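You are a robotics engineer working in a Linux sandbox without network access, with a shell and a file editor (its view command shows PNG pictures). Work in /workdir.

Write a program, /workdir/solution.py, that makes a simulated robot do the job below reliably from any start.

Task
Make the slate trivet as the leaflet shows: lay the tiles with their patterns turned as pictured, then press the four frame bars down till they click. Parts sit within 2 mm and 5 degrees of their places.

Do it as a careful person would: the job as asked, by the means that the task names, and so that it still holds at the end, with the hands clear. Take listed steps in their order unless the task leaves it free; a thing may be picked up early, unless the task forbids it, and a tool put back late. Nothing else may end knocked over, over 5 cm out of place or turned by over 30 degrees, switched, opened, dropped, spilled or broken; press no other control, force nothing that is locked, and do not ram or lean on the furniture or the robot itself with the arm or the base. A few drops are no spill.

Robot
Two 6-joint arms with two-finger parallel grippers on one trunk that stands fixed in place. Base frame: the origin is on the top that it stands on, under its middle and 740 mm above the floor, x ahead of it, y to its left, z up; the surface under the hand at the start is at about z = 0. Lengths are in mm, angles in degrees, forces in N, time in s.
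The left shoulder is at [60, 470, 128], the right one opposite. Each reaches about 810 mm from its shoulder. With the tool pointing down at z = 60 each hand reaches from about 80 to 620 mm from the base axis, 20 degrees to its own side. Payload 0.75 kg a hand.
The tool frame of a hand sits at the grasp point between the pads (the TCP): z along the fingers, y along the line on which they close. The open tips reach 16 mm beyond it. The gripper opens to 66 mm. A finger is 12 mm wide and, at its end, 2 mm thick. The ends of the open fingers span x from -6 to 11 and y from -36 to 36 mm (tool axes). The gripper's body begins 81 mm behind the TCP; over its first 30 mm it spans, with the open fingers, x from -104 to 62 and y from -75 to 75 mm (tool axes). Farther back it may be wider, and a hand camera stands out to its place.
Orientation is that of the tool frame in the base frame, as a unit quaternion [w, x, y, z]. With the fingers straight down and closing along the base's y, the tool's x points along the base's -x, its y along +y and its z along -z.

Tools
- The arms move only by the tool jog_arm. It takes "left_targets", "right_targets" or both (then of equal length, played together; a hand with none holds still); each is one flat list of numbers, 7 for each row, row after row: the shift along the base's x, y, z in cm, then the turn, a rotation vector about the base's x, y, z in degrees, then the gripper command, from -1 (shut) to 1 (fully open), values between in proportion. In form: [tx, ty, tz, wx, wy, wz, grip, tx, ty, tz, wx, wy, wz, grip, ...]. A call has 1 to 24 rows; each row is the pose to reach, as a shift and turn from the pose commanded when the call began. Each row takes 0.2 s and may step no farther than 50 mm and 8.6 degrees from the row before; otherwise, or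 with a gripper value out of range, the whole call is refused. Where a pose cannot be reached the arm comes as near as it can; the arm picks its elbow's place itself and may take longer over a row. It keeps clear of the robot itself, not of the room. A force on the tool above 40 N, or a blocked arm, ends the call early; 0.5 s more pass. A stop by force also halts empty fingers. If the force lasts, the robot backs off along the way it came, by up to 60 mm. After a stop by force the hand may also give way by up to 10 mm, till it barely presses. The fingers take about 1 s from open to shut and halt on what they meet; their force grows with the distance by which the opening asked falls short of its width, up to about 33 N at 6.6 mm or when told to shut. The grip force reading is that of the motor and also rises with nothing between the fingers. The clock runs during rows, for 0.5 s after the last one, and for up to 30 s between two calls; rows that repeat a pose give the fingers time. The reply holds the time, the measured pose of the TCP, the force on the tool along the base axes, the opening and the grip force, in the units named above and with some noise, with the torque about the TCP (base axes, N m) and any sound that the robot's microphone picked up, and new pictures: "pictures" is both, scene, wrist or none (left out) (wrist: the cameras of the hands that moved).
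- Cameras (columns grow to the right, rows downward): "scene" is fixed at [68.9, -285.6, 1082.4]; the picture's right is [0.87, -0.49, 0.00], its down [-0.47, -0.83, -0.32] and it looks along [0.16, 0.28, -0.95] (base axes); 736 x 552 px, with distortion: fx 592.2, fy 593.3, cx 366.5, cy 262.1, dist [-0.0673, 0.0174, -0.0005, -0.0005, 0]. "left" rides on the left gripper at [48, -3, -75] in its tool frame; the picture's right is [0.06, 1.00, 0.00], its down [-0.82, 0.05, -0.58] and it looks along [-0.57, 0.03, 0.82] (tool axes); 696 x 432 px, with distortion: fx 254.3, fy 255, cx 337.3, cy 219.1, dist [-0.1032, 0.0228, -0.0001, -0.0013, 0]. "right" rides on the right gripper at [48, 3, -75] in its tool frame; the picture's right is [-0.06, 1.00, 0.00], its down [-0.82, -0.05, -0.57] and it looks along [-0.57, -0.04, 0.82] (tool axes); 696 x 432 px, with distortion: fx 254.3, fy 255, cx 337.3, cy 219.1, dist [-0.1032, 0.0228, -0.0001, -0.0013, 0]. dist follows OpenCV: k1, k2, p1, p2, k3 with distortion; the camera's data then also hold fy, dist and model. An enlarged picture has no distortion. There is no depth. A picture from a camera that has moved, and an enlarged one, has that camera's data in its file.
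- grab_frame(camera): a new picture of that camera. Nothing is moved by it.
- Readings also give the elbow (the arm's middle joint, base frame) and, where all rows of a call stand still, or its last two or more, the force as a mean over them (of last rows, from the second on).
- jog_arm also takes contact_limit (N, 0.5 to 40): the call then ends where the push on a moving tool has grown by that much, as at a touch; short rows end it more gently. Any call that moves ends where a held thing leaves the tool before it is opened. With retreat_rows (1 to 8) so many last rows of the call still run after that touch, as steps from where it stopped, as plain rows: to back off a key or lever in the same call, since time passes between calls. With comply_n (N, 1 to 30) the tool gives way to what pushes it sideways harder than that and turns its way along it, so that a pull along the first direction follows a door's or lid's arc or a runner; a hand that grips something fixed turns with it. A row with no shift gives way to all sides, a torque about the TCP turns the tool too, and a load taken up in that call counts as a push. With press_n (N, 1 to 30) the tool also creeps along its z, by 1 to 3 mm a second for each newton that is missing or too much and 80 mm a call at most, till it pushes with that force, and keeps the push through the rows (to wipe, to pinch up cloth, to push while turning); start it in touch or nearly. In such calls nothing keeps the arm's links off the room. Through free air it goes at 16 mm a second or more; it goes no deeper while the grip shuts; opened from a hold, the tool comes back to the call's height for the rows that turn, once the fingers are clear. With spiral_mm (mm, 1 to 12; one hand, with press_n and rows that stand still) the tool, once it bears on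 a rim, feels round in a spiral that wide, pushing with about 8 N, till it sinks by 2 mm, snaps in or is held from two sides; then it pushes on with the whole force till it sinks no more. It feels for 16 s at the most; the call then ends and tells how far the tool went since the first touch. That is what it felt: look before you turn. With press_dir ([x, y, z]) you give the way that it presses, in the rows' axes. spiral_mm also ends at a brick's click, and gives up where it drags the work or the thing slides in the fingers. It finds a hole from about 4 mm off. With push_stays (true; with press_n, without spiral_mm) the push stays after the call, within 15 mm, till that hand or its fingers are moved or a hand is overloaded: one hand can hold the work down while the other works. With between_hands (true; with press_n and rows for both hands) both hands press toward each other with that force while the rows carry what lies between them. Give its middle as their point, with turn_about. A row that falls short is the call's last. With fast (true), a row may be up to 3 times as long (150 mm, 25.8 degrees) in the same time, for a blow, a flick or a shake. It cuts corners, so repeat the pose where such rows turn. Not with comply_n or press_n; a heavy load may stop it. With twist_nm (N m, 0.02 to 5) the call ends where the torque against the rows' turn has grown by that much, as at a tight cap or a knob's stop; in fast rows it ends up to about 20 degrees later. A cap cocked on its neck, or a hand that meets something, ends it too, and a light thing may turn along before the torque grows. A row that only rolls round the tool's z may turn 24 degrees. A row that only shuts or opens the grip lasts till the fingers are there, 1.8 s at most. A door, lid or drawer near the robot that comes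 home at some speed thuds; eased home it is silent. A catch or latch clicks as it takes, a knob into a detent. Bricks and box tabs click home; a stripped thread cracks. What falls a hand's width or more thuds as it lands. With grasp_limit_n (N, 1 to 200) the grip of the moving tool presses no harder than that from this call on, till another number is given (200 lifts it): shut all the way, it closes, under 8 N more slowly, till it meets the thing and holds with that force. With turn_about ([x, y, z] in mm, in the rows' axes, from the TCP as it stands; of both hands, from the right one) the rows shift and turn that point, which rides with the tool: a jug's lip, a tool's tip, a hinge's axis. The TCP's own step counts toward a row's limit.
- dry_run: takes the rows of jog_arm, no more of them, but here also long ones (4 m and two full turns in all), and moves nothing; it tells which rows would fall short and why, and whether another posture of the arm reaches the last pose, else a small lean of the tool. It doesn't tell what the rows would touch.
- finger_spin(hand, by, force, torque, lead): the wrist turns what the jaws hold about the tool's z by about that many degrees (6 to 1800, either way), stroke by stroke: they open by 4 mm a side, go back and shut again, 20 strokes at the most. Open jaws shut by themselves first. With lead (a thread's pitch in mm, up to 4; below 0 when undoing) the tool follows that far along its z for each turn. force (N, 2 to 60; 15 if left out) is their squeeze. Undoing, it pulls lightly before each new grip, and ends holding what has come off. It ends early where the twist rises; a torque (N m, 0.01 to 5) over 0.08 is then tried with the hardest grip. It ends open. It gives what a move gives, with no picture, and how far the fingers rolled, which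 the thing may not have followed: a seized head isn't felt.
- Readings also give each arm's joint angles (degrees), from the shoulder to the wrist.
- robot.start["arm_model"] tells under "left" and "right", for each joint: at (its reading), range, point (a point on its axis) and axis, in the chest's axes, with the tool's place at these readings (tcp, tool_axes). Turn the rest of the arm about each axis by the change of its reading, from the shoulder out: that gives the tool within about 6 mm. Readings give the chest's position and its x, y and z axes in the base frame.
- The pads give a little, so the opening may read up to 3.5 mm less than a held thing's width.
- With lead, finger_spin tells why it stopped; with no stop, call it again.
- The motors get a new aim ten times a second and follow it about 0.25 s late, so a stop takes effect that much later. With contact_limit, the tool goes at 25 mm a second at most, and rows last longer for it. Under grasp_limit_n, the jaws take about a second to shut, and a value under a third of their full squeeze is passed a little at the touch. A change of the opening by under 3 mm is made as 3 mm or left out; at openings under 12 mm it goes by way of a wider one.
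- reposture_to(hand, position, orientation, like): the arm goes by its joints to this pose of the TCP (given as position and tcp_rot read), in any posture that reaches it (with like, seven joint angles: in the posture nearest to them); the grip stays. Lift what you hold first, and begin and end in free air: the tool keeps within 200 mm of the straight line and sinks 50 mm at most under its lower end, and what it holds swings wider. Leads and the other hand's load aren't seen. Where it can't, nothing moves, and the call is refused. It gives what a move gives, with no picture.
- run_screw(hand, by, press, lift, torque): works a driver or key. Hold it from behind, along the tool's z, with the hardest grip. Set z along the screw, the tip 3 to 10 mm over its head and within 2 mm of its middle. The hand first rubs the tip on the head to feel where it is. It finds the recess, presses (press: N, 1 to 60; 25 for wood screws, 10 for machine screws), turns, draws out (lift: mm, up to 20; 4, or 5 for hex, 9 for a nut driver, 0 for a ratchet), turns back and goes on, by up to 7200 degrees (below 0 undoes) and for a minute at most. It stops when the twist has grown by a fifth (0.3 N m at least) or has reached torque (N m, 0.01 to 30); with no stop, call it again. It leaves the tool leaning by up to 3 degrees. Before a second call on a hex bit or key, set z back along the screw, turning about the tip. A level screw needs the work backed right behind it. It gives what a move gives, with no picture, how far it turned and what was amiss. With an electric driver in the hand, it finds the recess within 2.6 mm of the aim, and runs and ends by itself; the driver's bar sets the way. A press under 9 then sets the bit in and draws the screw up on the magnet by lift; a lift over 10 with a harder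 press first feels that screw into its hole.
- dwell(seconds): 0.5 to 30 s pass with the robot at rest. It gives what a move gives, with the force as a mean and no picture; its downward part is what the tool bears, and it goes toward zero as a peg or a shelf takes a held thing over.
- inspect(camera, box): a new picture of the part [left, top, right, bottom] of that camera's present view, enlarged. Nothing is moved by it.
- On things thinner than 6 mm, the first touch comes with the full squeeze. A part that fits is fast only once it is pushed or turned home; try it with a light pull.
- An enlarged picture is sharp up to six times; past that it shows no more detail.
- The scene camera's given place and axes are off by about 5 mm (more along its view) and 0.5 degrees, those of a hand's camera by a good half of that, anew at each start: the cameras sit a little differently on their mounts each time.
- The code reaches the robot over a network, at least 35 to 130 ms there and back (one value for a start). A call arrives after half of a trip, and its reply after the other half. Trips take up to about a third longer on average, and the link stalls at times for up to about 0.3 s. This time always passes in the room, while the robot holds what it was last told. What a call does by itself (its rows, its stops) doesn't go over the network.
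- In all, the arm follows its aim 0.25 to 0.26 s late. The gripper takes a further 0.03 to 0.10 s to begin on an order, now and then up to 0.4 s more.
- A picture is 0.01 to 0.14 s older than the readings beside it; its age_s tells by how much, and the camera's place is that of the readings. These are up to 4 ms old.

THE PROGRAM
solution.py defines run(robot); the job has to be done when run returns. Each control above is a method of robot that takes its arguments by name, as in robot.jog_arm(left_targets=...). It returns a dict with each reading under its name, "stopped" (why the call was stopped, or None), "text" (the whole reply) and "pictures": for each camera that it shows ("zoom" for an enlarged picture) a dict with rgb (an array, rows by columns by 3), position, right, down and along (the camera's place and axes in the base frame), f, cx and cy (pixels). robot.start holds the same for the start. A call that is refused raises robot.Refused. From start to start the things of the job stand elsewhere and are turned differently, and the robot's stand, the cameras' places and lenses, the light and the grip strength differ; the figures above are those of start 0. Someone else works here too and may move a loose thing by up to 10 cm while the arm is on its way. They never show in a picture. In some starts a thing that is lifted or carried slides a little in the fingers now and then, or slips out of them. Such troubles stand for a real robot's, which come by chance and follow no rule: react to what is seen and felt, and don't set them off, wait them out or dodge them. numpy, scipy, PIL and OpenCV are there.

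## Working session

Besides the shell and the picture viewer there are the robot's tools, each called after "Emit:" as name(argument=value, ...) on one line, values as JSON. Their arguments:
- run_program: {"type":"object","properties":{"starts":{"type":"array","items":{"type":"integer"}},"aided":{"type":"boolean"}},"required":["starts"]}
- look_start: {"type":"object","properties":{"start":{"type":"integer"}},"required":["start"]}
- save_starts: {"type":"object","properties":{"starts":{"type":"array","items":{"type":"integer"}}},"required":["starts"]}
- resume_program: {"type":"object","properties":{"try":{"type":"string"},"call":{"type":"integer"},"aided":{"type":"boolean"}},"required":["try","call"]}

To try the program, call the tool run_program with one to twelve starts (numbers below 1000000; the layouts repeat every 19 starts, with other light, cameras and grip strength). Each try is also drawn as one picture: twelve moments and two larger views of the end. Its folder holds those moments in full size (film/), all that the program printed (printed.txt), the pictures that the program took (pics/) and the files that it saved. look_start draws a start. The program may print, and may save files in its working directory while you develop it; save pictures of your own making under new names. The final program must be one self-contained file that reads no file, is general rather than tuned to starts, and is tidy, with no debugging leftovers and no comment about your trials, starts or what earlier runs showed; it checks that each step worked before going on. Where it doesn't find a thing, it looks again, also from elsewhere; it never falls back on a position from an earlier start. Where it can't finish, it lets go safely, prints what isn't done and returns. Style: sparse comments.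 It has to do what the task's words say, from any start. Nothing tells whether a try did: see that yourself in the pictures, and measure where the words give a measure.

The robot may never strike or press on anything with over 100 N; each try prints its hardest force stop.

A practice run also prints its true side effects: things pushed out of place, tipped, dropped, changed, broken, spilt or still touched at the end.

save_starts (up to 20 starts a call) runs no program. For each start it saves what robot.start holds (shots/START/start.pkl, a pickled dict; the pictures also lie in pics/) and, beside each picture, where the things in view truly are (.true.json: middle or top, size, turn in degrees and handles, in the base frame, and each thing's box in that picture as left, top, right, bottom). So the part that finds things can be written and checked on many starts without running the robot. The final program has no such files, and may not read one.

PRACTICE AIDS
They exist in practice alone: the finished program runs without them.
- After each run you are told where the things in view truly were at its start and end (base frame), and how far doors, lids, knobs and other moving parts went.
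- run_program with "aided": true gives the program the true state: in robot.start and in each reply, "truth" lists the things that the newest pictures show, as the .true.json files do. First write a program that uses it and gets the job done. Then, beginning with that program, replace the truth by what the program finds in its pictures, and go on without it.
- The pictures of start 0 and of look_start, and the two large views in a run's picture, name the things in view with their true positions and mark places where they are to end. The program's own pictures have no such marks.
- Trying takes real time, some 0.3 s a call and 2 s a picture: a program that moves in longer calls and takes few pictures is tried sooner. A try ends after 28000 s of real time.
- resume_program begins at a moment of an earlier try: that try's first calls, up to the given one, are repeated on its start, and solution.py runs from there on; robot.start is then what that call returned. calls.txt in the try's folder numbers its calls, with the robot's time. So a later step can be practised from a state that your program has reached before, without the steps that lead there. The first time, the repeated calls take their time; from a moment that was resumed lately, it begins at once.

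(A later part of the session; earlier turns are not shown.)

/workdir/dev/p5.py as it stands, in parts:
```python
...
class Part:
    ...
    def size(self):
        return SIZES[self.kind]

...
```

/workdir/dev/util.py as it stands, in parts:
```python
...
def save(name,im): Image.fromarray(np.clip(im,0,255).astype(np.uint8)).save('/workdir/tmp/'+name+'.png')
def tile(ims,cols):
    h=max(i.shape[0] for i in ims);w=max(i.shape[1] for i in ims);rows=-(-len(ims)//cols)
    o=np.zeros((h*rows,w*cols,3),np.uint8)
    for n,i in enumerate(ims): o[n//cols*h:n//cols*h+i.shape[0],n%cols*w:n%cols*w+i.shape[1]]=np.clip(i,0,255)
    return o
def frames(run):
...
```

```bash
cd /workdir; for d in runs/020_* runs/015_*; do echo $d; grep "  press\|PEGS" $d/say.txt | awk '/PEGS/{k=$3} /press/{print k, $0}' | grep -B1 True | grep -v "^--" | sed 's/\[[^]]*\] \[\([^]]*\)\] /F=\1 /' | cut -c1-100; done 2>/dev/null | head -150
```

```text
runs/020_start22
short [592]   press 2 F=-1.3 -1.6 16.3 False
short [593]   press 6 F=-3.8 -2.1 20.  True
short [629]   press 6 F=-2.2 -0.9 13.6 False
short [630]   press 10 F= 0.1 -1.5 19.1 True
long [670]   press 10 F= 1.1  0.8 21.3 False
long [671]   press 14 F= 0.8 -0.9 26.8 True
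long [714]   press 10 F=-0.6 -0.1 21.1 False
long [715]   press 14 F= 2.1  1.7 24.5 True
runs/020_start23
short [615]   press 2 F=-0.3 -0.8 11.  False
short [616]   press 6 F= 0.5  0.4 16.7 True
short [651]   press 2 F=-1.5  4.5 14.8 False
short [652]   press 6 F= 0.   1.2 18.5 True
long [702]   press 10 F=-0.2  0.1 22.7 False
long [703]   press 14 F=-0.6 -1.9 28.6 True
long [743]   press 10 F= 0.2 -0.9 19.3 False
long [744]   press 14 F= 3.7 -3.7 27.7 True
runs/020_start24
short [662]   press 2 F=-2.3 -1.7 16.  False
short [663]   press 6 F=-0.2 -1.9 19.4 True
long [793]   press 6 F= 0.4 -0.6 18.9 False
long [794]   press 10 F= 0.6 -2.3 26.1 True
long [835]   press 6 F= 0.8  1.1 17.7 False
long [836]   press 10 F= 1.6  2.1 22.4 True
runs/020_start27
short [660]   press 2 F=-1.   0.8 12.8 False
short [661]   press 6 F=-0.4 -0.2 14.9 True
short [702]   press 2 F=-1.9 -2.8 14.5 False
short [703]   press 6 F=-0.7 -1.4 17.7 True
long [761]   press 6 F=-1.3  1.  16.5 False
long [762]   press 10 F= 1.5 -3.5 22.4 True
long [809]   press 10 F=-0.4  0.4 18.5 False
long [810]   press 14 F= 4.8 -4.1 24.4 True
runs/020_start28
short [643]   press 2 F=-2.6  2.7 14.  False
short [644]   press 6 F=-2.6  2.5 19.4 True
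short [677]   press 2 F=-1.  -2.5 13.9 False
short [678]   press 6 F=-1.2 -1.8 18.1 True
long [717]   press 10 F= 1.7  2.3 22.  False
long [718]   press 14 F= 3.   2.9 29.8 True
long [758]   press 10 F=-0.7  0.6 20.5 False
long [759]   press 14 F= 3.9 -3.5 27.9 True
runs/020_start29
short [586]   press 2 F=-1.9 -1.9 13.2 False
short [587]   press 6 F=-0.5  0.2 17.5 True
short [622]   press 2 F=-2.3  0.5 14.1 False
short [623]   press 6 F=-1.  -0.6 15.2 True
long [698]   press 10 F=-1.8  0.9 20.1 False
long [699]   press 14 F= 1.5 -2.3 29.4 True
long [734]   press 10 F= 4.2 -3.4 20.6 False
long [735]   press 14 F= 2.5 -3.9 25.  True
runs/020_start33
short [516]   press 2 F=-1.5  3.8 13.6 False
short [517]   press 6 F=-2.3  2.8 20.5 True
short [551]   press 2 F=-1.8 -2.3 13.8 False
short [552]   press 6 F=-1.2 -1.5 19.4 True
long [585]   press 10 F= 0.   1.7 21.6 False
long [586]   press 14 F= 1.2  4.6 28.5 True
runs/020_start34
short [526]   press 2 F=-1.2  2.1 15.1 False
short [527]   press 6 F=-0.5  1.2 18.  True
short [560]   press 2 F= 0.4 -0.5 12.9 False
short [561]   press 6 F=-0.3  0.  17.2 True
long [597]   press 6 F=-2.5 -2.7 17.  False
long [598]   press 10 F= 0.3  0.5 24.3 True
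long [641]   press 10 F= 3.7 -4.7 21.4 False
long [642]   press 14 F= 3.  -2.7 24.3 True
runs/020_start35
short [626]   press 2 F=-1.8 -3.1  9.8 False
short [627]   press 6 F=-0.9 -2.4 17.6 True
short [660]   press 6 F=-1.6  0.3 15.2 False
short [661]   press 10 F=-0.5 -0.8 21.3 True
long [697]   press 10 F= 0.8 -0.7 21.2 False
long [698]   press 14 F= 2.6 -4.9 28.8 True
long [756]   press 10 F= 3.4  1.8 19.5 False
long [757]   press 14 F= 5.7  6.2 22.1 True
runs/020_start36
short [500]   press 2 F=-1.3  0.2 12.1 False
short [501]   press 6 F=-0.1 -1.  18.  True
short [537]   press 2 F=-2.1 -2.6 11.1 False
short [538]   press 6 F=-0.2 -1.2 16.3 True
long [574]   press 10 F= 0.9  1.  21.1 False
long [575]   press 14 F= 1.8  5.3 29.4 True
long [691]   press 10 F= 2.9 -3.1 21.8 False
long [692]   press 14 F= 3.2 -4.4 28.9 True
runs/020_start37
short [1047]   press 2 F=-2.4  1.8 16.9 False
short [1048]   press 6 F=-0.5  1.5 17.  True
short [1093]   press 2 F=-1.5 -1.6 14.4 False
short [1094]   press 6 F=-2.1 -1.9 16.2 True
long [1142]   press 10 F= 1.5 -0.9 18.1 False
long [1143]   press 14 F= 3.1  6.1 23.6 True
long [1181]   press 6 F=-2.2  2.8 15.6 False
long [1182]   press 10 F= 3.1 -1.9 21.4 True
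runs/020_start51
short [707]   press 2 F=-1.3  1.5 14.4 False
short [708]   press 6 F=-1.4 -0.2 19.2 True
short [744]   press 2 F=-1.5 -3.5 11.3 False
short [745]   press 6 F=-2.  -1.5 18.3 True
long [784]   press 6 F=-0.8  2.  17.5 False
long [785]   press 10 F= 0.2  1.2 25.  True
long [841]   press 6 F= 0.6  0.9 16.9 False
long [842]   press 10 F= 2.8  3.1 22.8 True
runs/015_start19
short [520]   press 2 F=-1.3 -1.4 14.2 False
short [521]   press 6 F= 0.2  1.1 17.1 True
short [557]   press 2 F=-1.1  1.1 12.1 False
short [558]   press 6 F=-2.   1.9 15.3 True
long [601]   press 10 F=-1.5 -0.8 21.4 False
long [602]   press 14 F=-0.1 -0.1 32.9 True
long [655]   press 10 F= 0.5  0.7 14.5 False
long [656]   press 14 F= 5.3 -4.8 22.  True
runs/015_start20
short [832]   press 2 F=-1.6  2.5 15.8 True
short [833]   press 6 F= 0.9  0.1 18.5 True
short [871]   press 2 F=-2.3 -1.7 15.7 False
short [872]   press 6 F=-0.1  0.  18.5 True
long [910]   press 6 F=-0.4  0.8 15.6 False
long [911]   press 10 F=-1.  -0.2 24.4 True
runs/015_start21
short [555]   press 2 F=-2.1  1.8 16.1 False
short [556]   press 6 F=-0.6  0.3 19.4 True
short [597]   press 2 F=-1.6 -1.1 13.7 False
short [598]   press 6 F=-0.3 -2.3 18.2 True
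long [636]   press 6 F=-2.  -4.3 17.4 False
long [637]   press 10 F=-0.3  2.  23.8 True
long [687]   press 10 F= 0.9 -1.8 21.9 False
long [688]   press 14 F= 1.7 -1.6 28.1 True
runs/015_start25
short [601]   press 2 F=-0.8  1.7 13.9 False
short [602]   press 6 F=-1.2 -0.4 15.1 True
short [650]   press 2 F=-0.7 -0.5 10.9 False
short [651]   press 6 F= 1.6 -0.2 17.  True
long [707]   press 10 F= 0.1 -1.8 21.7 False
long [708]   press 14 F= 0.5 -2.5 29.7 True
long [778]   press 10 F=-0.7  0.3 16.7 False
long [779]   press 14 F= 2.9 -3.1 23.8 True
runs/015_start26
short [588]   press 2 F=-1.   2.3 11.9 False
short [589]   press 6 F=-1.2  2.6 16.2 True
short [639]   press 10 F= 1.1  0.4 20.1 False
short [640]   press 14 F= 4.8  3.3 26.2 True
long [673]   press 6 F= 0.4  0.2 19.  False
long [674]   press 10 F= 0.4 -0.7 23.8 True
long [728]   press 6 F=-3.3  2.5 17.9 False
long [729]   press 10 F=-0.2  1.2 20.8 True
runs/015_start30
short [546]   press 2 F=-6.2  6.3 12.8 False
short [547]   press 6 F=-3.   3.8 18.2 True
```

```bash
cd /workdir; grep -v "  base\|  part\|hold" runs/020_start24/say.txt | sed -n '/TAKE short/,$p' | cut -c1-200 | head -90
```

```text
[629] TAKE short right 0.9 [  -6.26 -336.78   -3.16] 2 grasp [0. 0. 0.] [-47.6   0.    0. ] 28.0 to [   0.  -114.4    6. ] True
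[641]   grasp [-0.18 -0.21 -0.12  0.41 -0.15  0.28] [ 0.4 -0.5 -1.2]
[642]   width 15.4 [-0.08 -0.2  -0.12  0.39 -0.14  0.37] [ 0.5  0.3 -1.3]
[650]   over [-0.95 -0.15 12.7 ] [-1.8 -2.   0.6] [-4.84  0.25 -4.63]
[652]   threaded [-0.31  0.42  5.15] [0.  0.1 2.7]
[653]   level [-0.19  0.27  0.01 -0.94 -0.01  1.83] [-1.  -1.6 -0.4]
[659] PEGS short [-0.03  0.41  2.6  -0.03  0.44  2.7 ]
[662]   press 2 [ 0.03 -0.04  0.13 -0.14 -0.15  2.33] [-2.3 -1.7 16. ] False
[663]   press 6 [-0.03 -0.27  0.15 -0.3  -0.62  1.58] [-0.2 -1.9 19.4] True
[667] PEGS short [0.01 0.61 1.78 0.01 0.45 1.53]
[667] TAKE short left 1.6 [-105.11  347.25   -4.47] 1 grasp [0. 0. 0.] [-47.6   0.    0. ] 28.0 to [  0.  114.4   6. ] True
[678]   grasp [ 0.    0.02 -0.06  0.25  0.67  0.34] [-1.1  1.6  0.3]
[679]   width 15.4 [-0.23  0.07 -0.2   0.06  0.29  0.45] [-0.4 -0.3  1.2]
[680] TROUBLE the left arm was stopped: stopped in row 19 (left hand): the held thing left the tool; the commanded pose is now the measured one
[685] found again short [ -2.21 151.83  -3.77] [-0.69 38.45] 2 50
[685] TAKE short left 0.2 [ -2.21 151.83  -3.77] 2 grasp [0. 0. 0.] [-47.6   0.    0. ] 28.0 to [  0.  114.4   6. ] True
[695]   grasp [-0.14  0.16 -0.29 -0.39 -1.07  0.42] [-1.2  1.1 -0.9]
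[696]   width 15.4 [-0.14  0.16 -0.17 -0.19 -0.88  0.52] [ 0.3  0.  -0.3]
[703]   over [-0.78  0.48 14.19] [-0.8  2.4 -0.7] [-2.7   0.09 -5.9 ]
[705]   threaded [0.46 0.2  3.05] [-0.5  1.4 -0.2]
[706]   level [ 0.1  -0.02  0.02  0.13  0.31  2.64] [-0.8  2.  -0.6]
[712] PEGS short [-0.18 -0.53  0.69 -0.18 -0.2   0.93]
[715]   press 2 [-0.23 -0.07  0.09 -0.37  0.26  1.77] [-1.3  2.5 14.8] False
[716]   press 6 [-0.4   0.09  0.09 -0.41  0.2   1.69] [-0.5  0.6 15.6] False
[717]   press 10 [-0.48  0.01  0.1  -0.38  0.19  1.58] [ 2.  -1.7 22.7] False
[718]   press 14 [-0.39 -0.07  0.1  -0.46  0.12  1.47] [ 1.7 -2.  29.1] False
[722] PEGS short [-0.14 -0.66  0.58 -0.14 -0.3   1.04]
[726]   press 2 [ 0.19 -0.14  0.43  0.06  1.58  1.5 ] [-2.7  2.8 13.7] False
[727]   press 6 [-0.05 -0.22  0.44  0.09  1.53  1.49] [-2.   3.9 16.6] False
[728]   press 10 [-0.21 -0.23  0.44  0.1   1.39  1.38] [-0.8  2.2 19.9] False
[729]   press 14 [-0.13 -0.14  0.44  0.08  1.4   1.3 ] [ 0.  -0.4 25.2] False
[733] PEGS short [-0.03 -0.71  0.71 -0.03 -0.47  1.1 ]
[737]   press 2 [ 0.07  0.14 -0.13 -1.46  1.43  1.95] [-1.4  2.1 13. ] False
[738]   press 6 [-0.24 -0.04 -0.04 -1.5   1.37  1.91] [-0.5  1.1 18.3] False
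[739]   press 10 [-0.33  0.04 -0.04 -1.52  1.23  1.82] [-1.5  1.5 22.1] False
[740]   press 14 [-0.33  0.04 -0.04 -1.52  1.23  1.72] [ 0.4  1.  29.3] False
[744] PEGS short [-0.07 -0.71  0.64 -0.07 -0.45  1.08]
[744] TAKE long left 0.6 [-158.29  139.74   -4.98] 2 grasp [0. 0. 0.] [-83.   0.   0.] 28.0 to [-88.45   0.     6.  ] True
[754]   grasp [-0.28 -0.39  0.19  1.18 -0.82  0.51] [ 0.7 -1.  -0.3]
[755]   width 15.9 [-0.28 -0.39  0.19  0.7  -1.12  0.61] [-0.6  0.2 -0.6]
[764]   over [-0.04  0.38 14.33] [-1.7  4.1  1.2] [-4.28  0.26 -7.78]
[766]   threaded [0.12 1.25 4.99] [-0.2 -1.2  3.8]
[767]   level [-0.2   0.03 -0.16 -1.48  0.79  5.63] [-2.3  3.9  3.5]
[773] PEGS long [ 0.48 -0.22  9.95 -0.47 -0.36  3.24]
[778]   touch [ 0.4   0.18 -0.05 -0.19  1.17 -4.73] [-0.6  1.9  5.4] [-0.48  0.22 -9.95] [-0.91  0.42 -0.  ]
[779]   drag [-0.47  0.05  0.36  0.05 -0.52 -0.9 ] [ 3.  -3.8  9.8]
[780]   drag [-0.39 -0.09  0.05 -0.44 -0.2  -0.61] [ 4.9 -4.2  9.5]
[781]   drag [-0.06  0.22 -0.1  -3.95  0.47 -0.77] [ 5.5 -2.4 11.6]
[786] PEGS long [-1.07  0.51  4.28 -0.05  0.47  1.06]
[792]   press 2 [-0.08 -0.12 -0.03 -0.57  0.97  3.2 ] [-1.1  0.8 15.3] False
[793]   press 6 [-0.19 -0.12 -0.14 -0.57  0.95  3.1 ] [ 0.4 -0.6 18.9] False
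[794]   press 10 [-0.31 -0.01 -0.12 -0.3   1.21  2.02] [ 0.6 -2.3 26.1] True
[798] PEGS long [-0.33  0.35  2.61  0.38  0.33  0.5 ]
[798] TAKE long right 1.6 [-158.55 -141.01   -5.97] 2 grasp [0. 0. 0.] [-83.   0.   0.] 28.0 to [88.45  0.    6.  ] True
[808]   grasp [-0.29  0.29 -0.1  -1.46 -0.43  0.19] [-0.4 -0.4 -0.8]
[809]   width 15.6 [-0.12  0.14  0.15 -1.13  0.14  0.2 ] [-0.2  1.7 -0.4]
[820]   over [-0.49 -0.26 14.59] [-0.5 -0.9  6.6] [-5.19  0.28 -3.8 ]
[822]   threaded [ 0.6  -1.2   8.59] [-0.5 -0.6 -0.8]
[823]   level [ 0.02 -0.08  0.4  -0.75 -1.52  4.17] [-4.3 -4.1  1.1]
[829] PEGS long [-0.65  0.14  0.95 -0.41  0.15  1.4 ]
[834]   press 2 [ 0.01 -0.14 -0.03  0.36 -0.27  1.9 ] [-0.5 -0.2 14.3] False
[835]   press 6 [ 0.25 -0.48 -0.    0.43 -0.29  1.78] [ 0.8  1.1 17.7] False
[836]   press 10 [ 0.25 -0.48  0.12  0.23 -0.79  0.99] [ 1.6  2.1 22.4] True
[840] PEGS long [-0.98  0.43  0.59  0.32  0.44  1.38]
[847] SEAT rust [52. 26.] [-0.38 -0.01  0.02] [ 0.38  0.03 -0.24] [-0.08 -0.4  -0.08 -0.4 ]
[854] SEAT rust [ 52. -26.] [-0.21 -0.14  0.09] [-0.45  0.07 -0.4 ] [-0.37 -0.55 -0.25 -0.43]
[860] SEAT corner [ 52. -78.] [ 0.48  0.67 -0.9 ] [-0.18  0.13  0.22] [-0.26  0.3   0.14  0.7 ]
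[866] SEAT gray [  0. -78.] [-0.01  0.21 -0.03] [-0.58 -0.1  -0.45] [-0.35 -0.36 -0.53 -0.54]
[871] SEAT corner [-52. -78.] [ 0.34 -0.19 -0.04] [0.6  0.58 0.18] [-0.04  0.24  0.12  0.4 ]
[875] SEAT rust [-52. -26.] [ 0.13 -0.02 -0.02] [-0.37  0.44 -0.19] [-0.23 -0.25 -0.13 -0.15]
[880] SEAT rust [-52.  26.] [ 1.    0.23 -0.08] [ 0.55 -0.33  0.32] [ 0.    0.84 -0.19  0.65]
[885] SEAT corner [-52.  78.] [0.17 0.22 0.09] [ 0.55 -0.65  0.44] [0.61 0.42 0.47 0.28]
[892] SEAT gray [ 0. 78.] [-0.87  0.92  0.1 ] [-0.17 -0.57  0.22] [ 0.96  0.24  0.19 -0.53]
[898] SEAT corner [52. 78.] [-1.42  0.21  0.08] [-0.49 -0.12  0.21] [-0.47  0.72 -0.29  0.9 ]
[901] END
```

```bash
cd /workdir; cat dev/logw.py dev/wrap.py dev/mk.sh; python3 - <<'E'
import pickle
for run,a,b in (("020_start24",700,720),("020_start33",625,680)):
    L=pickle.load(open(f"runs/{run}/log.pkl","rb"))
    print(run,len(L))
    for i,e in enumerate(L):
        if isinstance(e,dict) and a-3<=i<=b:
            h=e.get("heard")
            if h or i in (a,): print(i,h, list(e.keys())[:8])
E
```

```text
import pickle
class Log:
    def __init__(s,robot):
        s.r=robot; s.start=robot.start; s.Refused=robot.Refused; s.log=[('start',{},s.strip(robot.start))]; s.last=robot.start; s.notes=[]; s.job=None; s.states={}; s.base=0
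    def strip(s,r):
        d={k:v for k,v in r.items() if k!='pictures'}
        d['pictures']={c:{k:v for k,v in p.items() if k!='rgb'} for c,p in (r.get('pictures') or {}).items()}
        return d
    def snap(s):
        if s.job:
            st=get_state(s.job);st['rest']={k:v for k,v in st['rest'].items() if k not in('set_up','survey')}
            s.states[len(s.log)-1+s.base]=st
    def __getattr__(s,n):
        f=getattr(s.r,n)
        def g(**k):
            s.snap()
            r=f(**k); s.log.append((n,k,s.strip(r)))
            if 'left_position' in r: s.last=r
            return r
        return g
    def save(s):
        s.snap()
        for n in('log','notes','states'): pickle.dump(getattr(s,n),open(n+'.pkl','wb'))

np.set_printoptions(precision=2,suppress=True,linewidth=170)
_look=Arm.look
def _look2(self,*a,**k):
    v=_look(self,*a,**k);rb=self.robot;v.index=len(rb.log)-1
    rb.notes.append(dict(index=v.index,side=self.side,pose=v.pose.copy(),eye=self.eye.copy(),opening=self.opening,q=v.q,tag=getattr(rb,'tag',None) if 'tag' in rb.__dict__ else None,placed=self.placed()))
    return v
Arm.look=_look2
def run(robot):
    global RB
    RB=rb=Log(robot)
    try:
        if 'RESUME' in globals():
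            import base64
            rb.base=RESUME_CALL
            rb.job=j=set_state(pickle.loads(base64.b64decode(RESUME)),rb)
            if 'experiment' in globals(): experiment(j)
            else:
                j.set_up=lambda:None
                first=[1];sv=j.survey
                def survey(*a,**k):
                    if first: first.pop()
                    else: sv(*a,**k)
                j.survey=survey
                j.work()
        else:
            rb.job=j=Job(rb)
            if 'experiment' in globals(): experiment(j)
            else: j.work()
    finally: rb.save()
def say(*a):
    with open('say.txt','a') as f: print(f"[{len(RB.log)-1+RB.base}]",*a,file=f)
def tag(t): RB.tag=t
cd /workdir/dev; cat p1.py p2.py p3.py p4.py p5.py p6.py p7.py logw.py state.py $@ wrap.py > ../solution.py; python3 -m py_compile ../solution.py
020_start24 902
020_start33 730
```

```bash
cd /workdir; python3 - <<'E'
import pickle
for run,a,b in (("020_start24",655,720),("020_start33",600,680)):
    L=pickle.load(open(f"runs/{run}/log.pkl","rb"))
    print(run,len(L))
    for i,e in enumerate(L):
        h=e[2].get("heard")
        if a<=i<=b and h: print(i,e[0],{k:v for k,v in e[1].items() if 'targets' not in k},h)
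L=pickle.load(open(f"runs/020_start24/log.pkl","rb"))
for i in (704,705,706,707,708): print(i,L[i][0],L[i][2].get('text','')[:900]);print()
E
```

```text
020_start24 902
663 jog_arm {} snap
020_start33 730
704 jog_arm time_s: 1439.7
left_position: [285.0, 55.8, 45.3]
left_tcp_rot: [0.07, 0.023, 0.997, 0.004]
left_force: [-0.5, 1.4, -0.2]
left_mean force: [-1.27, 2.54, 2.32]
left_wrist_torque: [-0.07, -0.05, -0.02]
left_grip_width: 15.4
left_grasp_force: 31.4
left_joint angles: [64.6, 26.5, 0.0, 88.4, -8.3, 62.1, 65.6]
left_elbow: [140.0, 300.9, 369.9]
right_position: [266.6, -423.2, 238.0]
right_tcp_rot: [-0.008, -0.012, 0.999, 0.032]
right_force: [0.0, -0.5, 0.2]
right_mean force: [-0.14, 0.04, -0.01]
right_wrist_torque: [0.01, -0.03, 0.03]
right_grip_width: 66.0
right_grasp_force: 0.0
right_joint angles: [9.2, -27.7, 0.0, 114.7, 3.8, 93.4, 8.0]
right_elbow: [-26.2, -484.0, 421.0]
left joints allow a turn about the tool's z of: [240.0, -110.0]
the left tool went since the first touch: [0.8, 0.7, -7.8]
chest position: [-0.0, -0.1, 127.9]
chest axes: [[1.0, 0.0, 0.0], [0.0, 1.0, 0.0], [0.0, 0.0, 1.0]]


705 inspect 1.34 times; it has an f, cx and cy of its own

706 jog_arm time_s: 1443.0
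left_position: [286.6, 57.0, 43.7]
left_tcp_rot: [0.025, 0.018, 1.0, 0.0]
left_force: [-0.8, 2.0, -0.6]
left_mean force: [-1.41, 1.77, -0.87]
left_wrist_torque: [-0.1, -0.09, -0.02]
left_grip_width: 15.4
left_grasp_force: 31.2
left_joint angles: [62.3, 27.7, 0.0, 86.4, -2.7, 64.6, 61.3]
left_elbow: [148.9, 300.1, 365.9]
right_position: [266.6, -423.2, 238.0]
right_tcp_rot: [-0.008, -0.012, 0.999, 0.032]
right_force: [-0.5, 0.2, 0.2]
right_mean force: [-0.22, -0.15, -0.2]
right_wrist_torque: [0.01, 0.02, -0.01]
right_grip_width: 66.0
right_grasp_force: 0.0
right_joint angles: [9.2, -27.7, 0.0, 114.7, 3.8, 93.4, 8.0]
right_elbow: [-26.2, -484.0, 421.0]
left joints allow a turn about the tool's z of: [230.0, -110.0]
chest position: [-0.0, -0.1, 127.9]
chest axes: [[1.0, 0.0, 0.0], [0.0, 1.0, 0.0], [0.0, 0.0, 1.0]]

707 jog_arm time_s: 1444.0
left_position: [286.6, 56.7, 43.8]
left_tcp_rot: [0.025, 0.018, 1.0, 0.0]
left_force: [0.1, -1.3, -0.4]
left_wrist_torque: [0.08, 0.01, 0.0]
left_grip_width: 15.4
left_grasp_force: 31.0
left_joint angles: [62.3, 27.7, 0.0, 86.3, -2.7, 64.5, 61.3]
left_elbow: [148.9, 300.1, 365.9]
right_position: [266.6, -423.2, 238.0]
right_tcp_rot: [-0.008, -0.012, 0.999, 0.032]
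right_force: [-0.3, -0.7, 0.0]
right_wrist_torque: [0.0, 0.02, 0.02]
right_grip_width: 66.0
right_grasp_force: 0.1
right_joint angles: [9.2, -27.7, 0.0, 114.7, 3.8, 93.4, 8.0]
right_elbow: [-26.2, -484.0, 421.0]
left joints allow a turn about the tool's z of: [230.0, -110.0]
chest position: [-0.0, -0.1, 127.9]
chest axes: [[1.0, 0.0, 0.0], [0.0, 1.0, 0.0], [0.0, 0.0, 1.0]]

708 jog_arm time_s: 1445.7
left_position: [287.1, 58.0, 43.4]
left_tcp_rot: [0.025, 0.02, 0.999, 0.0]
left_force: [-0.2, 0.2, 4.1]
left_wrist_torque: [0.09, 0.08, -0.03]
left_grip_width: 22.1
left_grasp_force: 0.1
left_joint angles: [62.1, 27.7, 0.0, 86.5, -2.6, 64.5, 60.9]
left_elbow: [149.9, 299.8, 365.9]
right_position: [266.6, -423.2, 238.0]
right_tcp_rot: [-0.008, -0.012, 0.999, 0.032]
right_force: [-0.4, 0.3, 0.9]
right_wrist_torque: [-0.01, -0.01, 0.02]
right_grip_width: 66.0
right_grasp_force: 0.0
right_joint angles: [9.2, -27.7, 0.0, 114.7, 3.8, 93.4, 8.0]
right_elbow: [-26.2, -484.0, 421.0]
left joints allow a turn about the tool's z of: [230.0, -110.0]
chest position: [-0.0, -0.1, 127.9]
chest axes: [[1.0, 0.0, 0.0], [0.0, 1.0, 0.0], [0.0, 0.0, 1.0]]
```

```bash
cd /workdir; cat runs/020_start24/printed.txt; ls runs/020_start24/film runs/020_start24/pics | head -40; cat dev/p3.py
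```

```text
Setback: the right arm was stopped: stopped in row 8 (right hand): the held thing left the tool; the commanded pose is now the measured one.
Setback: the right arm was stopped: stopped in row 10 (right hand): the held thing left the tool; the commanded pose is now the measured one.
Setback: the right arm was stopped: stopped in row 6 (right hand): the held thing left the tool; the commanded pose is now the measured one.
Setback: the left arm was stopped: stopped in row 19 (left hand): the held thing left the tool; the commanded pose is now the measured one.
Not done: the short bar at [  0.  114.4] is not known to be home.
runs/020_start24/film:
00_0s.png
01_55s.png
02_94s.png
03_180s.png
04_284s.png
05_415s.png
06_652s.png
07_856s.png
08_1063s.png
09_1311s.png
10_1535s.png
11_1825s.png

runs/020_start24/pics:
000_left.json
000_left.png
000_right.json
000_right.png
000_scene.json
000_scene.png
002_zoom.json
002_zoom.png
004_zoom.json
004_zoom.png
012_zoom.json
012_zoom.png
015_zoom.json
015_zoom.png
019_zoom.json
019_zoom.png
021_zoom.json
021_zoom.png
025_zoom.json
025_zoom.png
031_zoom.json
031_zoom.png
033_zoom.json
033_zoom.png
037_zoom.json


# ---------------------------------------------------------------- the things
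# World frame: origin in the middle of the base's top face, x away from the robot, z up.
# Hand frame: origin between the fingertips, z up the fingers, y along the jaws, camera at -x.

PITCH, RIB_WIDTH, RIB_TOP = 52.0, 2.45, 3.0
BASE = np.array([193.0, 245.0])
MAT_TOP, TABLE_TOP = -10.0, -22.0
MAT = np.array([(-187.0, -364.0), (112.0, 364.0)])
PEG_RADIUS, PEG_TOP, HOLE_RADIUS = 3.5, 11.0, 3.8
PEGS = {"short": (50.6, 114.4), "long": (88.45, 86.0)}
HOLES = {"short": 50.6, "long": 86.0}
TILE = np.array([48.0, 48.0, 10.0])
SIZES = {"sun": TILE, "rust": TILE, "gray": TILE, "corner": TILE,
         "short": np.array([157.0, 17.0, 12.0]), "long": np.array([243.0, 17.0, 12.0])}
SIGNS = list(itertools.product((-1, 1), repeat=2))
CORNERS = np.array(list(itertools.product((-0.5, 0.5), repeat=3)))
PEG_FEET = np.array([(a * x, b * y, 0.0) for x, y in PEGS.values() for a, b in SIGNS])


def base_edges(eye):
    found = []
    for axis, (n, m) in enumerate(((3, 4), (4, 3))):
        u, v = np.eye(3)[axis], np.eye(3)[1 - axis]
        for i, j, s in itertools.product(range(n + 1), range(m), (-1, 1)):
            across = (i - n / 2) * PITCH + s * RIB_WIDTH / 2
            c = u * across + v * (j - (m - 1) / 2) * PITCH + Z * RIB_TOP
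            facing = (eye[axis] - across) * s > 0
            found.append(edge(c - 21 * v, c + 21 * v, s * u, 10, WHITE, 0.5 if facing else 1.0))
        for s in (-1, 1):
            c, half = s * u * BASE[axis] / 2, BASE[1 - axis] / 2 - 28
            if (eye - c) @ u * s < 0:
                found.append(edge(c - half * v, c + half * v, s * u, 10, WOOD))
    for foot, s in itertools.product(PEG_FEET, (-1, 1)):
        side = s * unit(np.cross(Z, eye - foot))
        c = foot + side * PEG_RADIUS
        found.append(edge(c + Z, c + 7 * Z, side, 3, DARK))
    return np.vstack(found)


def polygon(corners, colour, step):
    corners = np.asarray(corners, float)
    return np.vstack([edge(a, b, unit(np.cross(b - a, Z)), step, colour)
                      for a, b in zip(corners, np.roll(corners, -1, 0))])


def arc(centre, radius, angles):
    return [np.add(centre, (radius * np.cos(a), radius * np.sin(a), 0)) for a in np.radians(angles)]


# The patterns end just short of the sides named with them, and stand in for those sides.
PATTERNS = {"sun": (polygon(arc((23.2, 0, 5.3), 17.15, np.linspace(90, 270, 9)), DARK, 6), X),
            "corner": (polygon([(23.4, 23.4, 5.4), (-23.45, 23.4, 5.4), (23.4, -23.45, 5.4)], LIGHT, 6), X + Y)}


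def part_edges(kind, eye):
    half, found, bordered = SIZES[kind] / 2, [], ANY
    if kind in PATTERNS:
        pattern, bordered = PATTERNS[kind]
        found.append(pattern)
    for axis, (a, b) in itertools.product(range(3), SIGNS):
        along, u, v = np.eye(3)[axis], a * np.eye(3)[(axis + 1) % 3], b * np.eye(3)[(axis + 2) % 3]
        c = (u + v) * half
        top = c[2] * eye[2] > 0
        if max(unit(eye - c) @ u, unit(eye - c) @ v) > 0.02 and not (top and c @ bordered > 0):
            reach = along * (half - 1.5)
            found.append(edge(c - reach, c + reach, u + v, 5 + half[axis] / 20, ANY,
                              1.0 if top else 0.35, top and kind not in HOLES))
    if kind in HOLES and abs(unit(eye)[2]) > 0.3:
        for s in (-1, 1):
            centre = s * HOLES[kind], 0, np.sign(eye[2]) * half[2]
            found.append(polygon(arc(centre, HOLE_RADIUS * 1.05, range(0, 360, 45)), DARK, 9))
    return np.vstack(found)


def trivet_edges(laid, eye):
    found = [base_edges(eye)]
    for part in laid:
        pieces = part_edges(part.kind, apply(inv(part.T), eye))
        pieces = pieces[pieces[:, 12] == 1]
        pieces[:, :9] = (pieces[:, :9].reshape(-1, 3) @ part.T[:3, :3].T).reshape(-1, 9)
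        pieces[:, :3] += part.T[:3, 3]
        pieces[:, 12] = 0.4
        found.append(pieces)
    return np.vstack(found)


def finger_edges(opening):
    found = []
    for s in (-1, 1):
        far, near = np.array([5.03, s * opening / 2, 0]), np.array([-5.03, s * opening / 2, 0])
        outer = near + s * 1.1 * Y
        up_far, up_outer = np.array([0.263, s * 0.051, 1]), np.array([-0.208, s * 0.415, 1])
        found += [edge(near + 0.8 * X, far - 0.8 * X, -Z, 2.4, DARK, 2.0),
                  edge(far + up_far, far + 16 * up_far, X, 3, DARK),
                  edge(outer + up_outer, outer + 19 * up_outer, -X - Z, 3, DARK)]
    return np.vstack(found)


BLADE = np.array([(-5, 0, 0), (5, 0, 0), (-5, 1.2, 0), (5, 1.2, 0),
                  (-17, 25, 57), (-17, 3, 57), (20, 2.8, 56), (20, 25, 56)], float)
KNUCKLE = np.array([(-19, 6, 58), (-21, 38, 59), (-8, 60, 76), (20, 2.8, 56), (18, 4, 85), (18, 60, 85)])


def finger_shapes(opening):
    return [(shape + Y * opening / 2) * (1, s, 1) for shape in (BLADE, KNUCKLE) for s in (-1, 1)]
```

View /workdir/runs/020_start24/film.png

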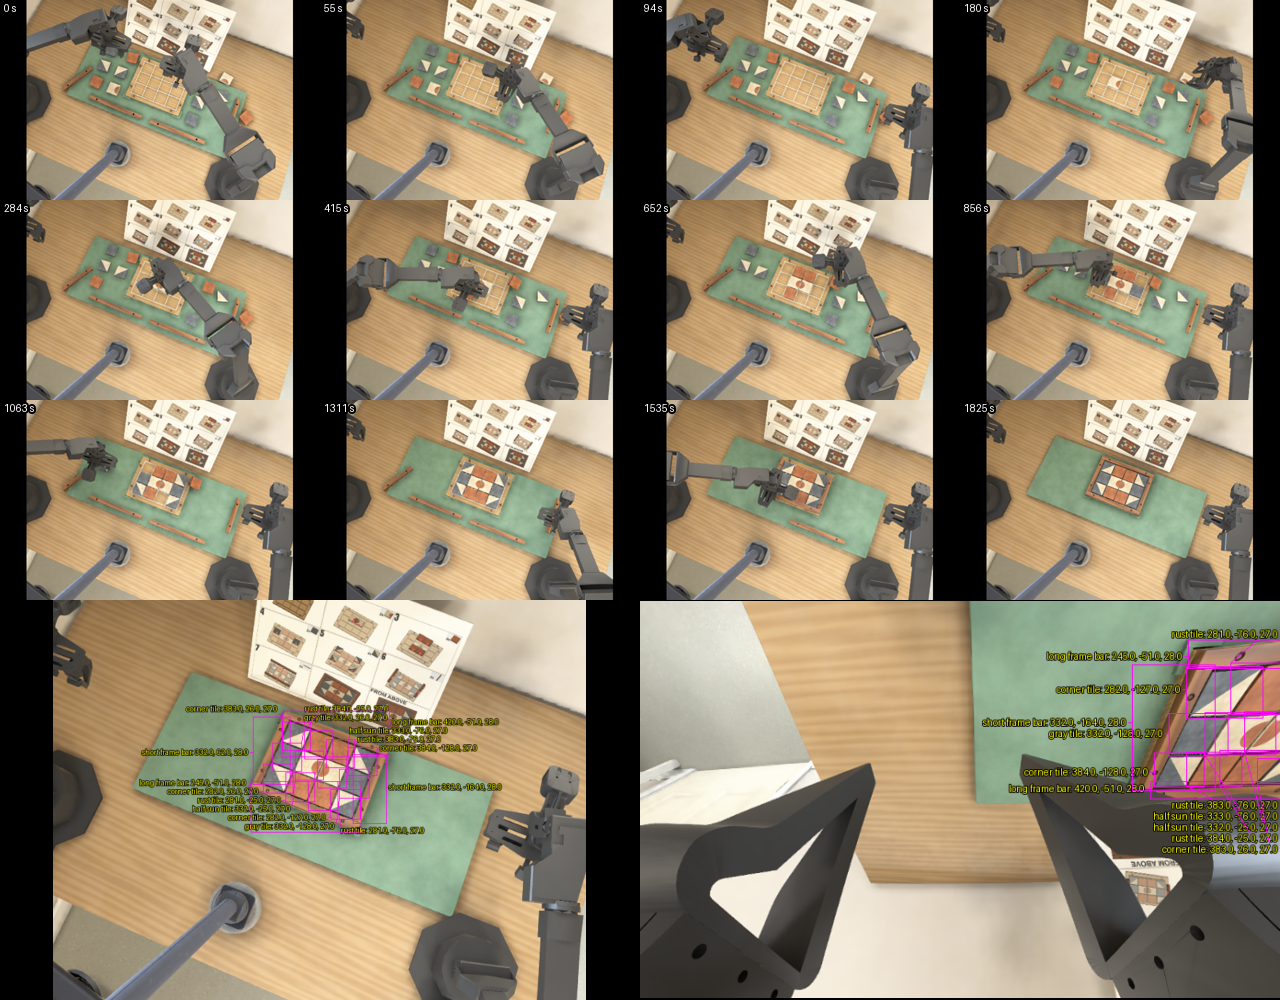

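```bash
cd /workdir; cat dev/util.py; ls runs/020_start24/pics | grep png | awk -F_ '$1>=655 && $1<=745' | tr '\n' ' '; python3 - <<'E'
from PIL import Image
r="runs/020_start24/pics/"
ims=[Image.open(r+f"{i}_zoom.png") for i in (667,722,685,702)  if __import__('os').path.exists(r+f"{i}_zoom.png")]
print([i.size for i in ims])
W=max(i.size[0] for i in ims);H=max(i.size[1] for i in ims)
o=Image.new("RGB",(2*W,2*H))
for k,i in enumerate(ims): o.paste(i,((k%2)*W,(k//2)*H))
o.save("tmp/a.png")
E
```

```text
import json,pickle,glob,os,numpy as np,cv2
from PIL import Image
np.set_printoptions(precision=2,suppress=True,linewidth=170)
def pic(path):
    d=json.load(open(path[:-4]+'.json')); d={k:(np.array(v) if isinstance(v,list) else v) for k,v in d.items()}
    d['rgb']=np.array(Image.open(path).convert('RGB')); return d
def log(run): return pickle.load(open(run+'/log.pkl','rb'))
def save(name,im): Image.fromarray(np.clip(im,0,255).astype(np.uint8)).save('/workdir/tmp/'+name+'.png')
def tile(ims,cols):
    h=max(i.shape[0] for i in ims);w=max(i.shape[1] for i in ims);rows=-(-len(ims)//cols)
    o=np.zeros((h*rows,w*cols,3),np.uint8)
    for n,i in enumerate(ims): o[n//cols*h:n//cols*h+i.shape[0],n%cols*w:n%cols*w+i.shape[1]]=np.clip(i,0,255)
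    return o
def frames(run):
    L=log(run);g={}
    for f in sorted(glob.glob(run+'/pics/*.png')): g.setdefault(int(os.path.basename(f).split('_')[0]),[]).append(f)
    ks=sorted(g);out=[];j=0
    for i,(n,k,r) in enumerate(L):
        if 'left_position' in r: last=r
        if r['pictures']:
            out.append((i,n,k,last,{os.path.basename(f)[:-4].split('_')[1]:f for f in g[ks[j]]}));j+=1
    return out
655_zoom.png 657_zoom.png 660_zoom.png 663_zoom.png 665_zoom.png 667_zoom.png 669_zoom.png 673_zoom.png 675_zoom.png 677_zoom.png 679_zoom.png 681_zoom.png 683_zoom.png 685_zoom.png 688_zoom.png 693_zoom.png 702_zoom.png 704_zoom.png 709_zoom.png 716_zoom.png 724_zoom.png 729_zoom.png 734_zoom.png 743_zoom.png [(696, 434), (696, 434), (696, 434)]
```

View /workdir/tmp/a.png

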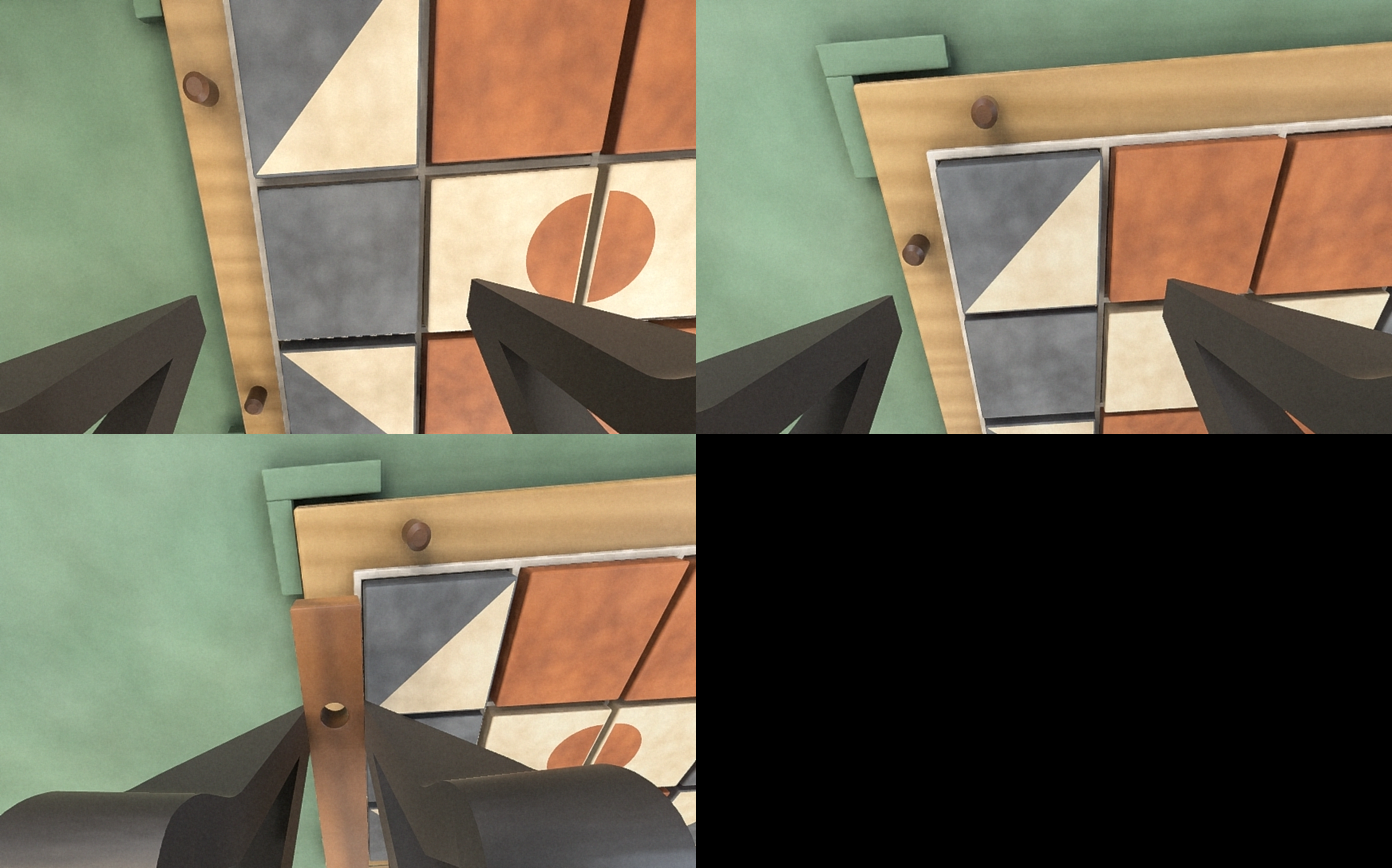

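```bash
cd /workdir; python3 - <<'E'
import sys;sys.path.insert(0,'dev')
from util import *
F={i:f for i,n,k,l,f in frames('runs/020_start24')}
ks=[i for i in F if 629<=i<=745];print(ks)
sel=[i for i in ks if i in (659,667,712,722)]+[i for i in ks if 670<=i<=704]
print(sel)
ims=[np.array(Image.open(list(F[i].values())[0]).convert('RGB')) for i in sel]
save('a',tile(ims[:4],2)); save('b',tile([cv2.resize(i,None,fx=.66,fy=.66) for i in ims[4:]],3))
E
```

```text
[629, 632, 636, 645, 647, 652, 659, 667, 672, 676, 685, 688, 692, 698, 700, 705, 712, 722, 733, 744]
[659, 667, 712, 722, 672, 676, 685, 688, 692, 698, 700]
```

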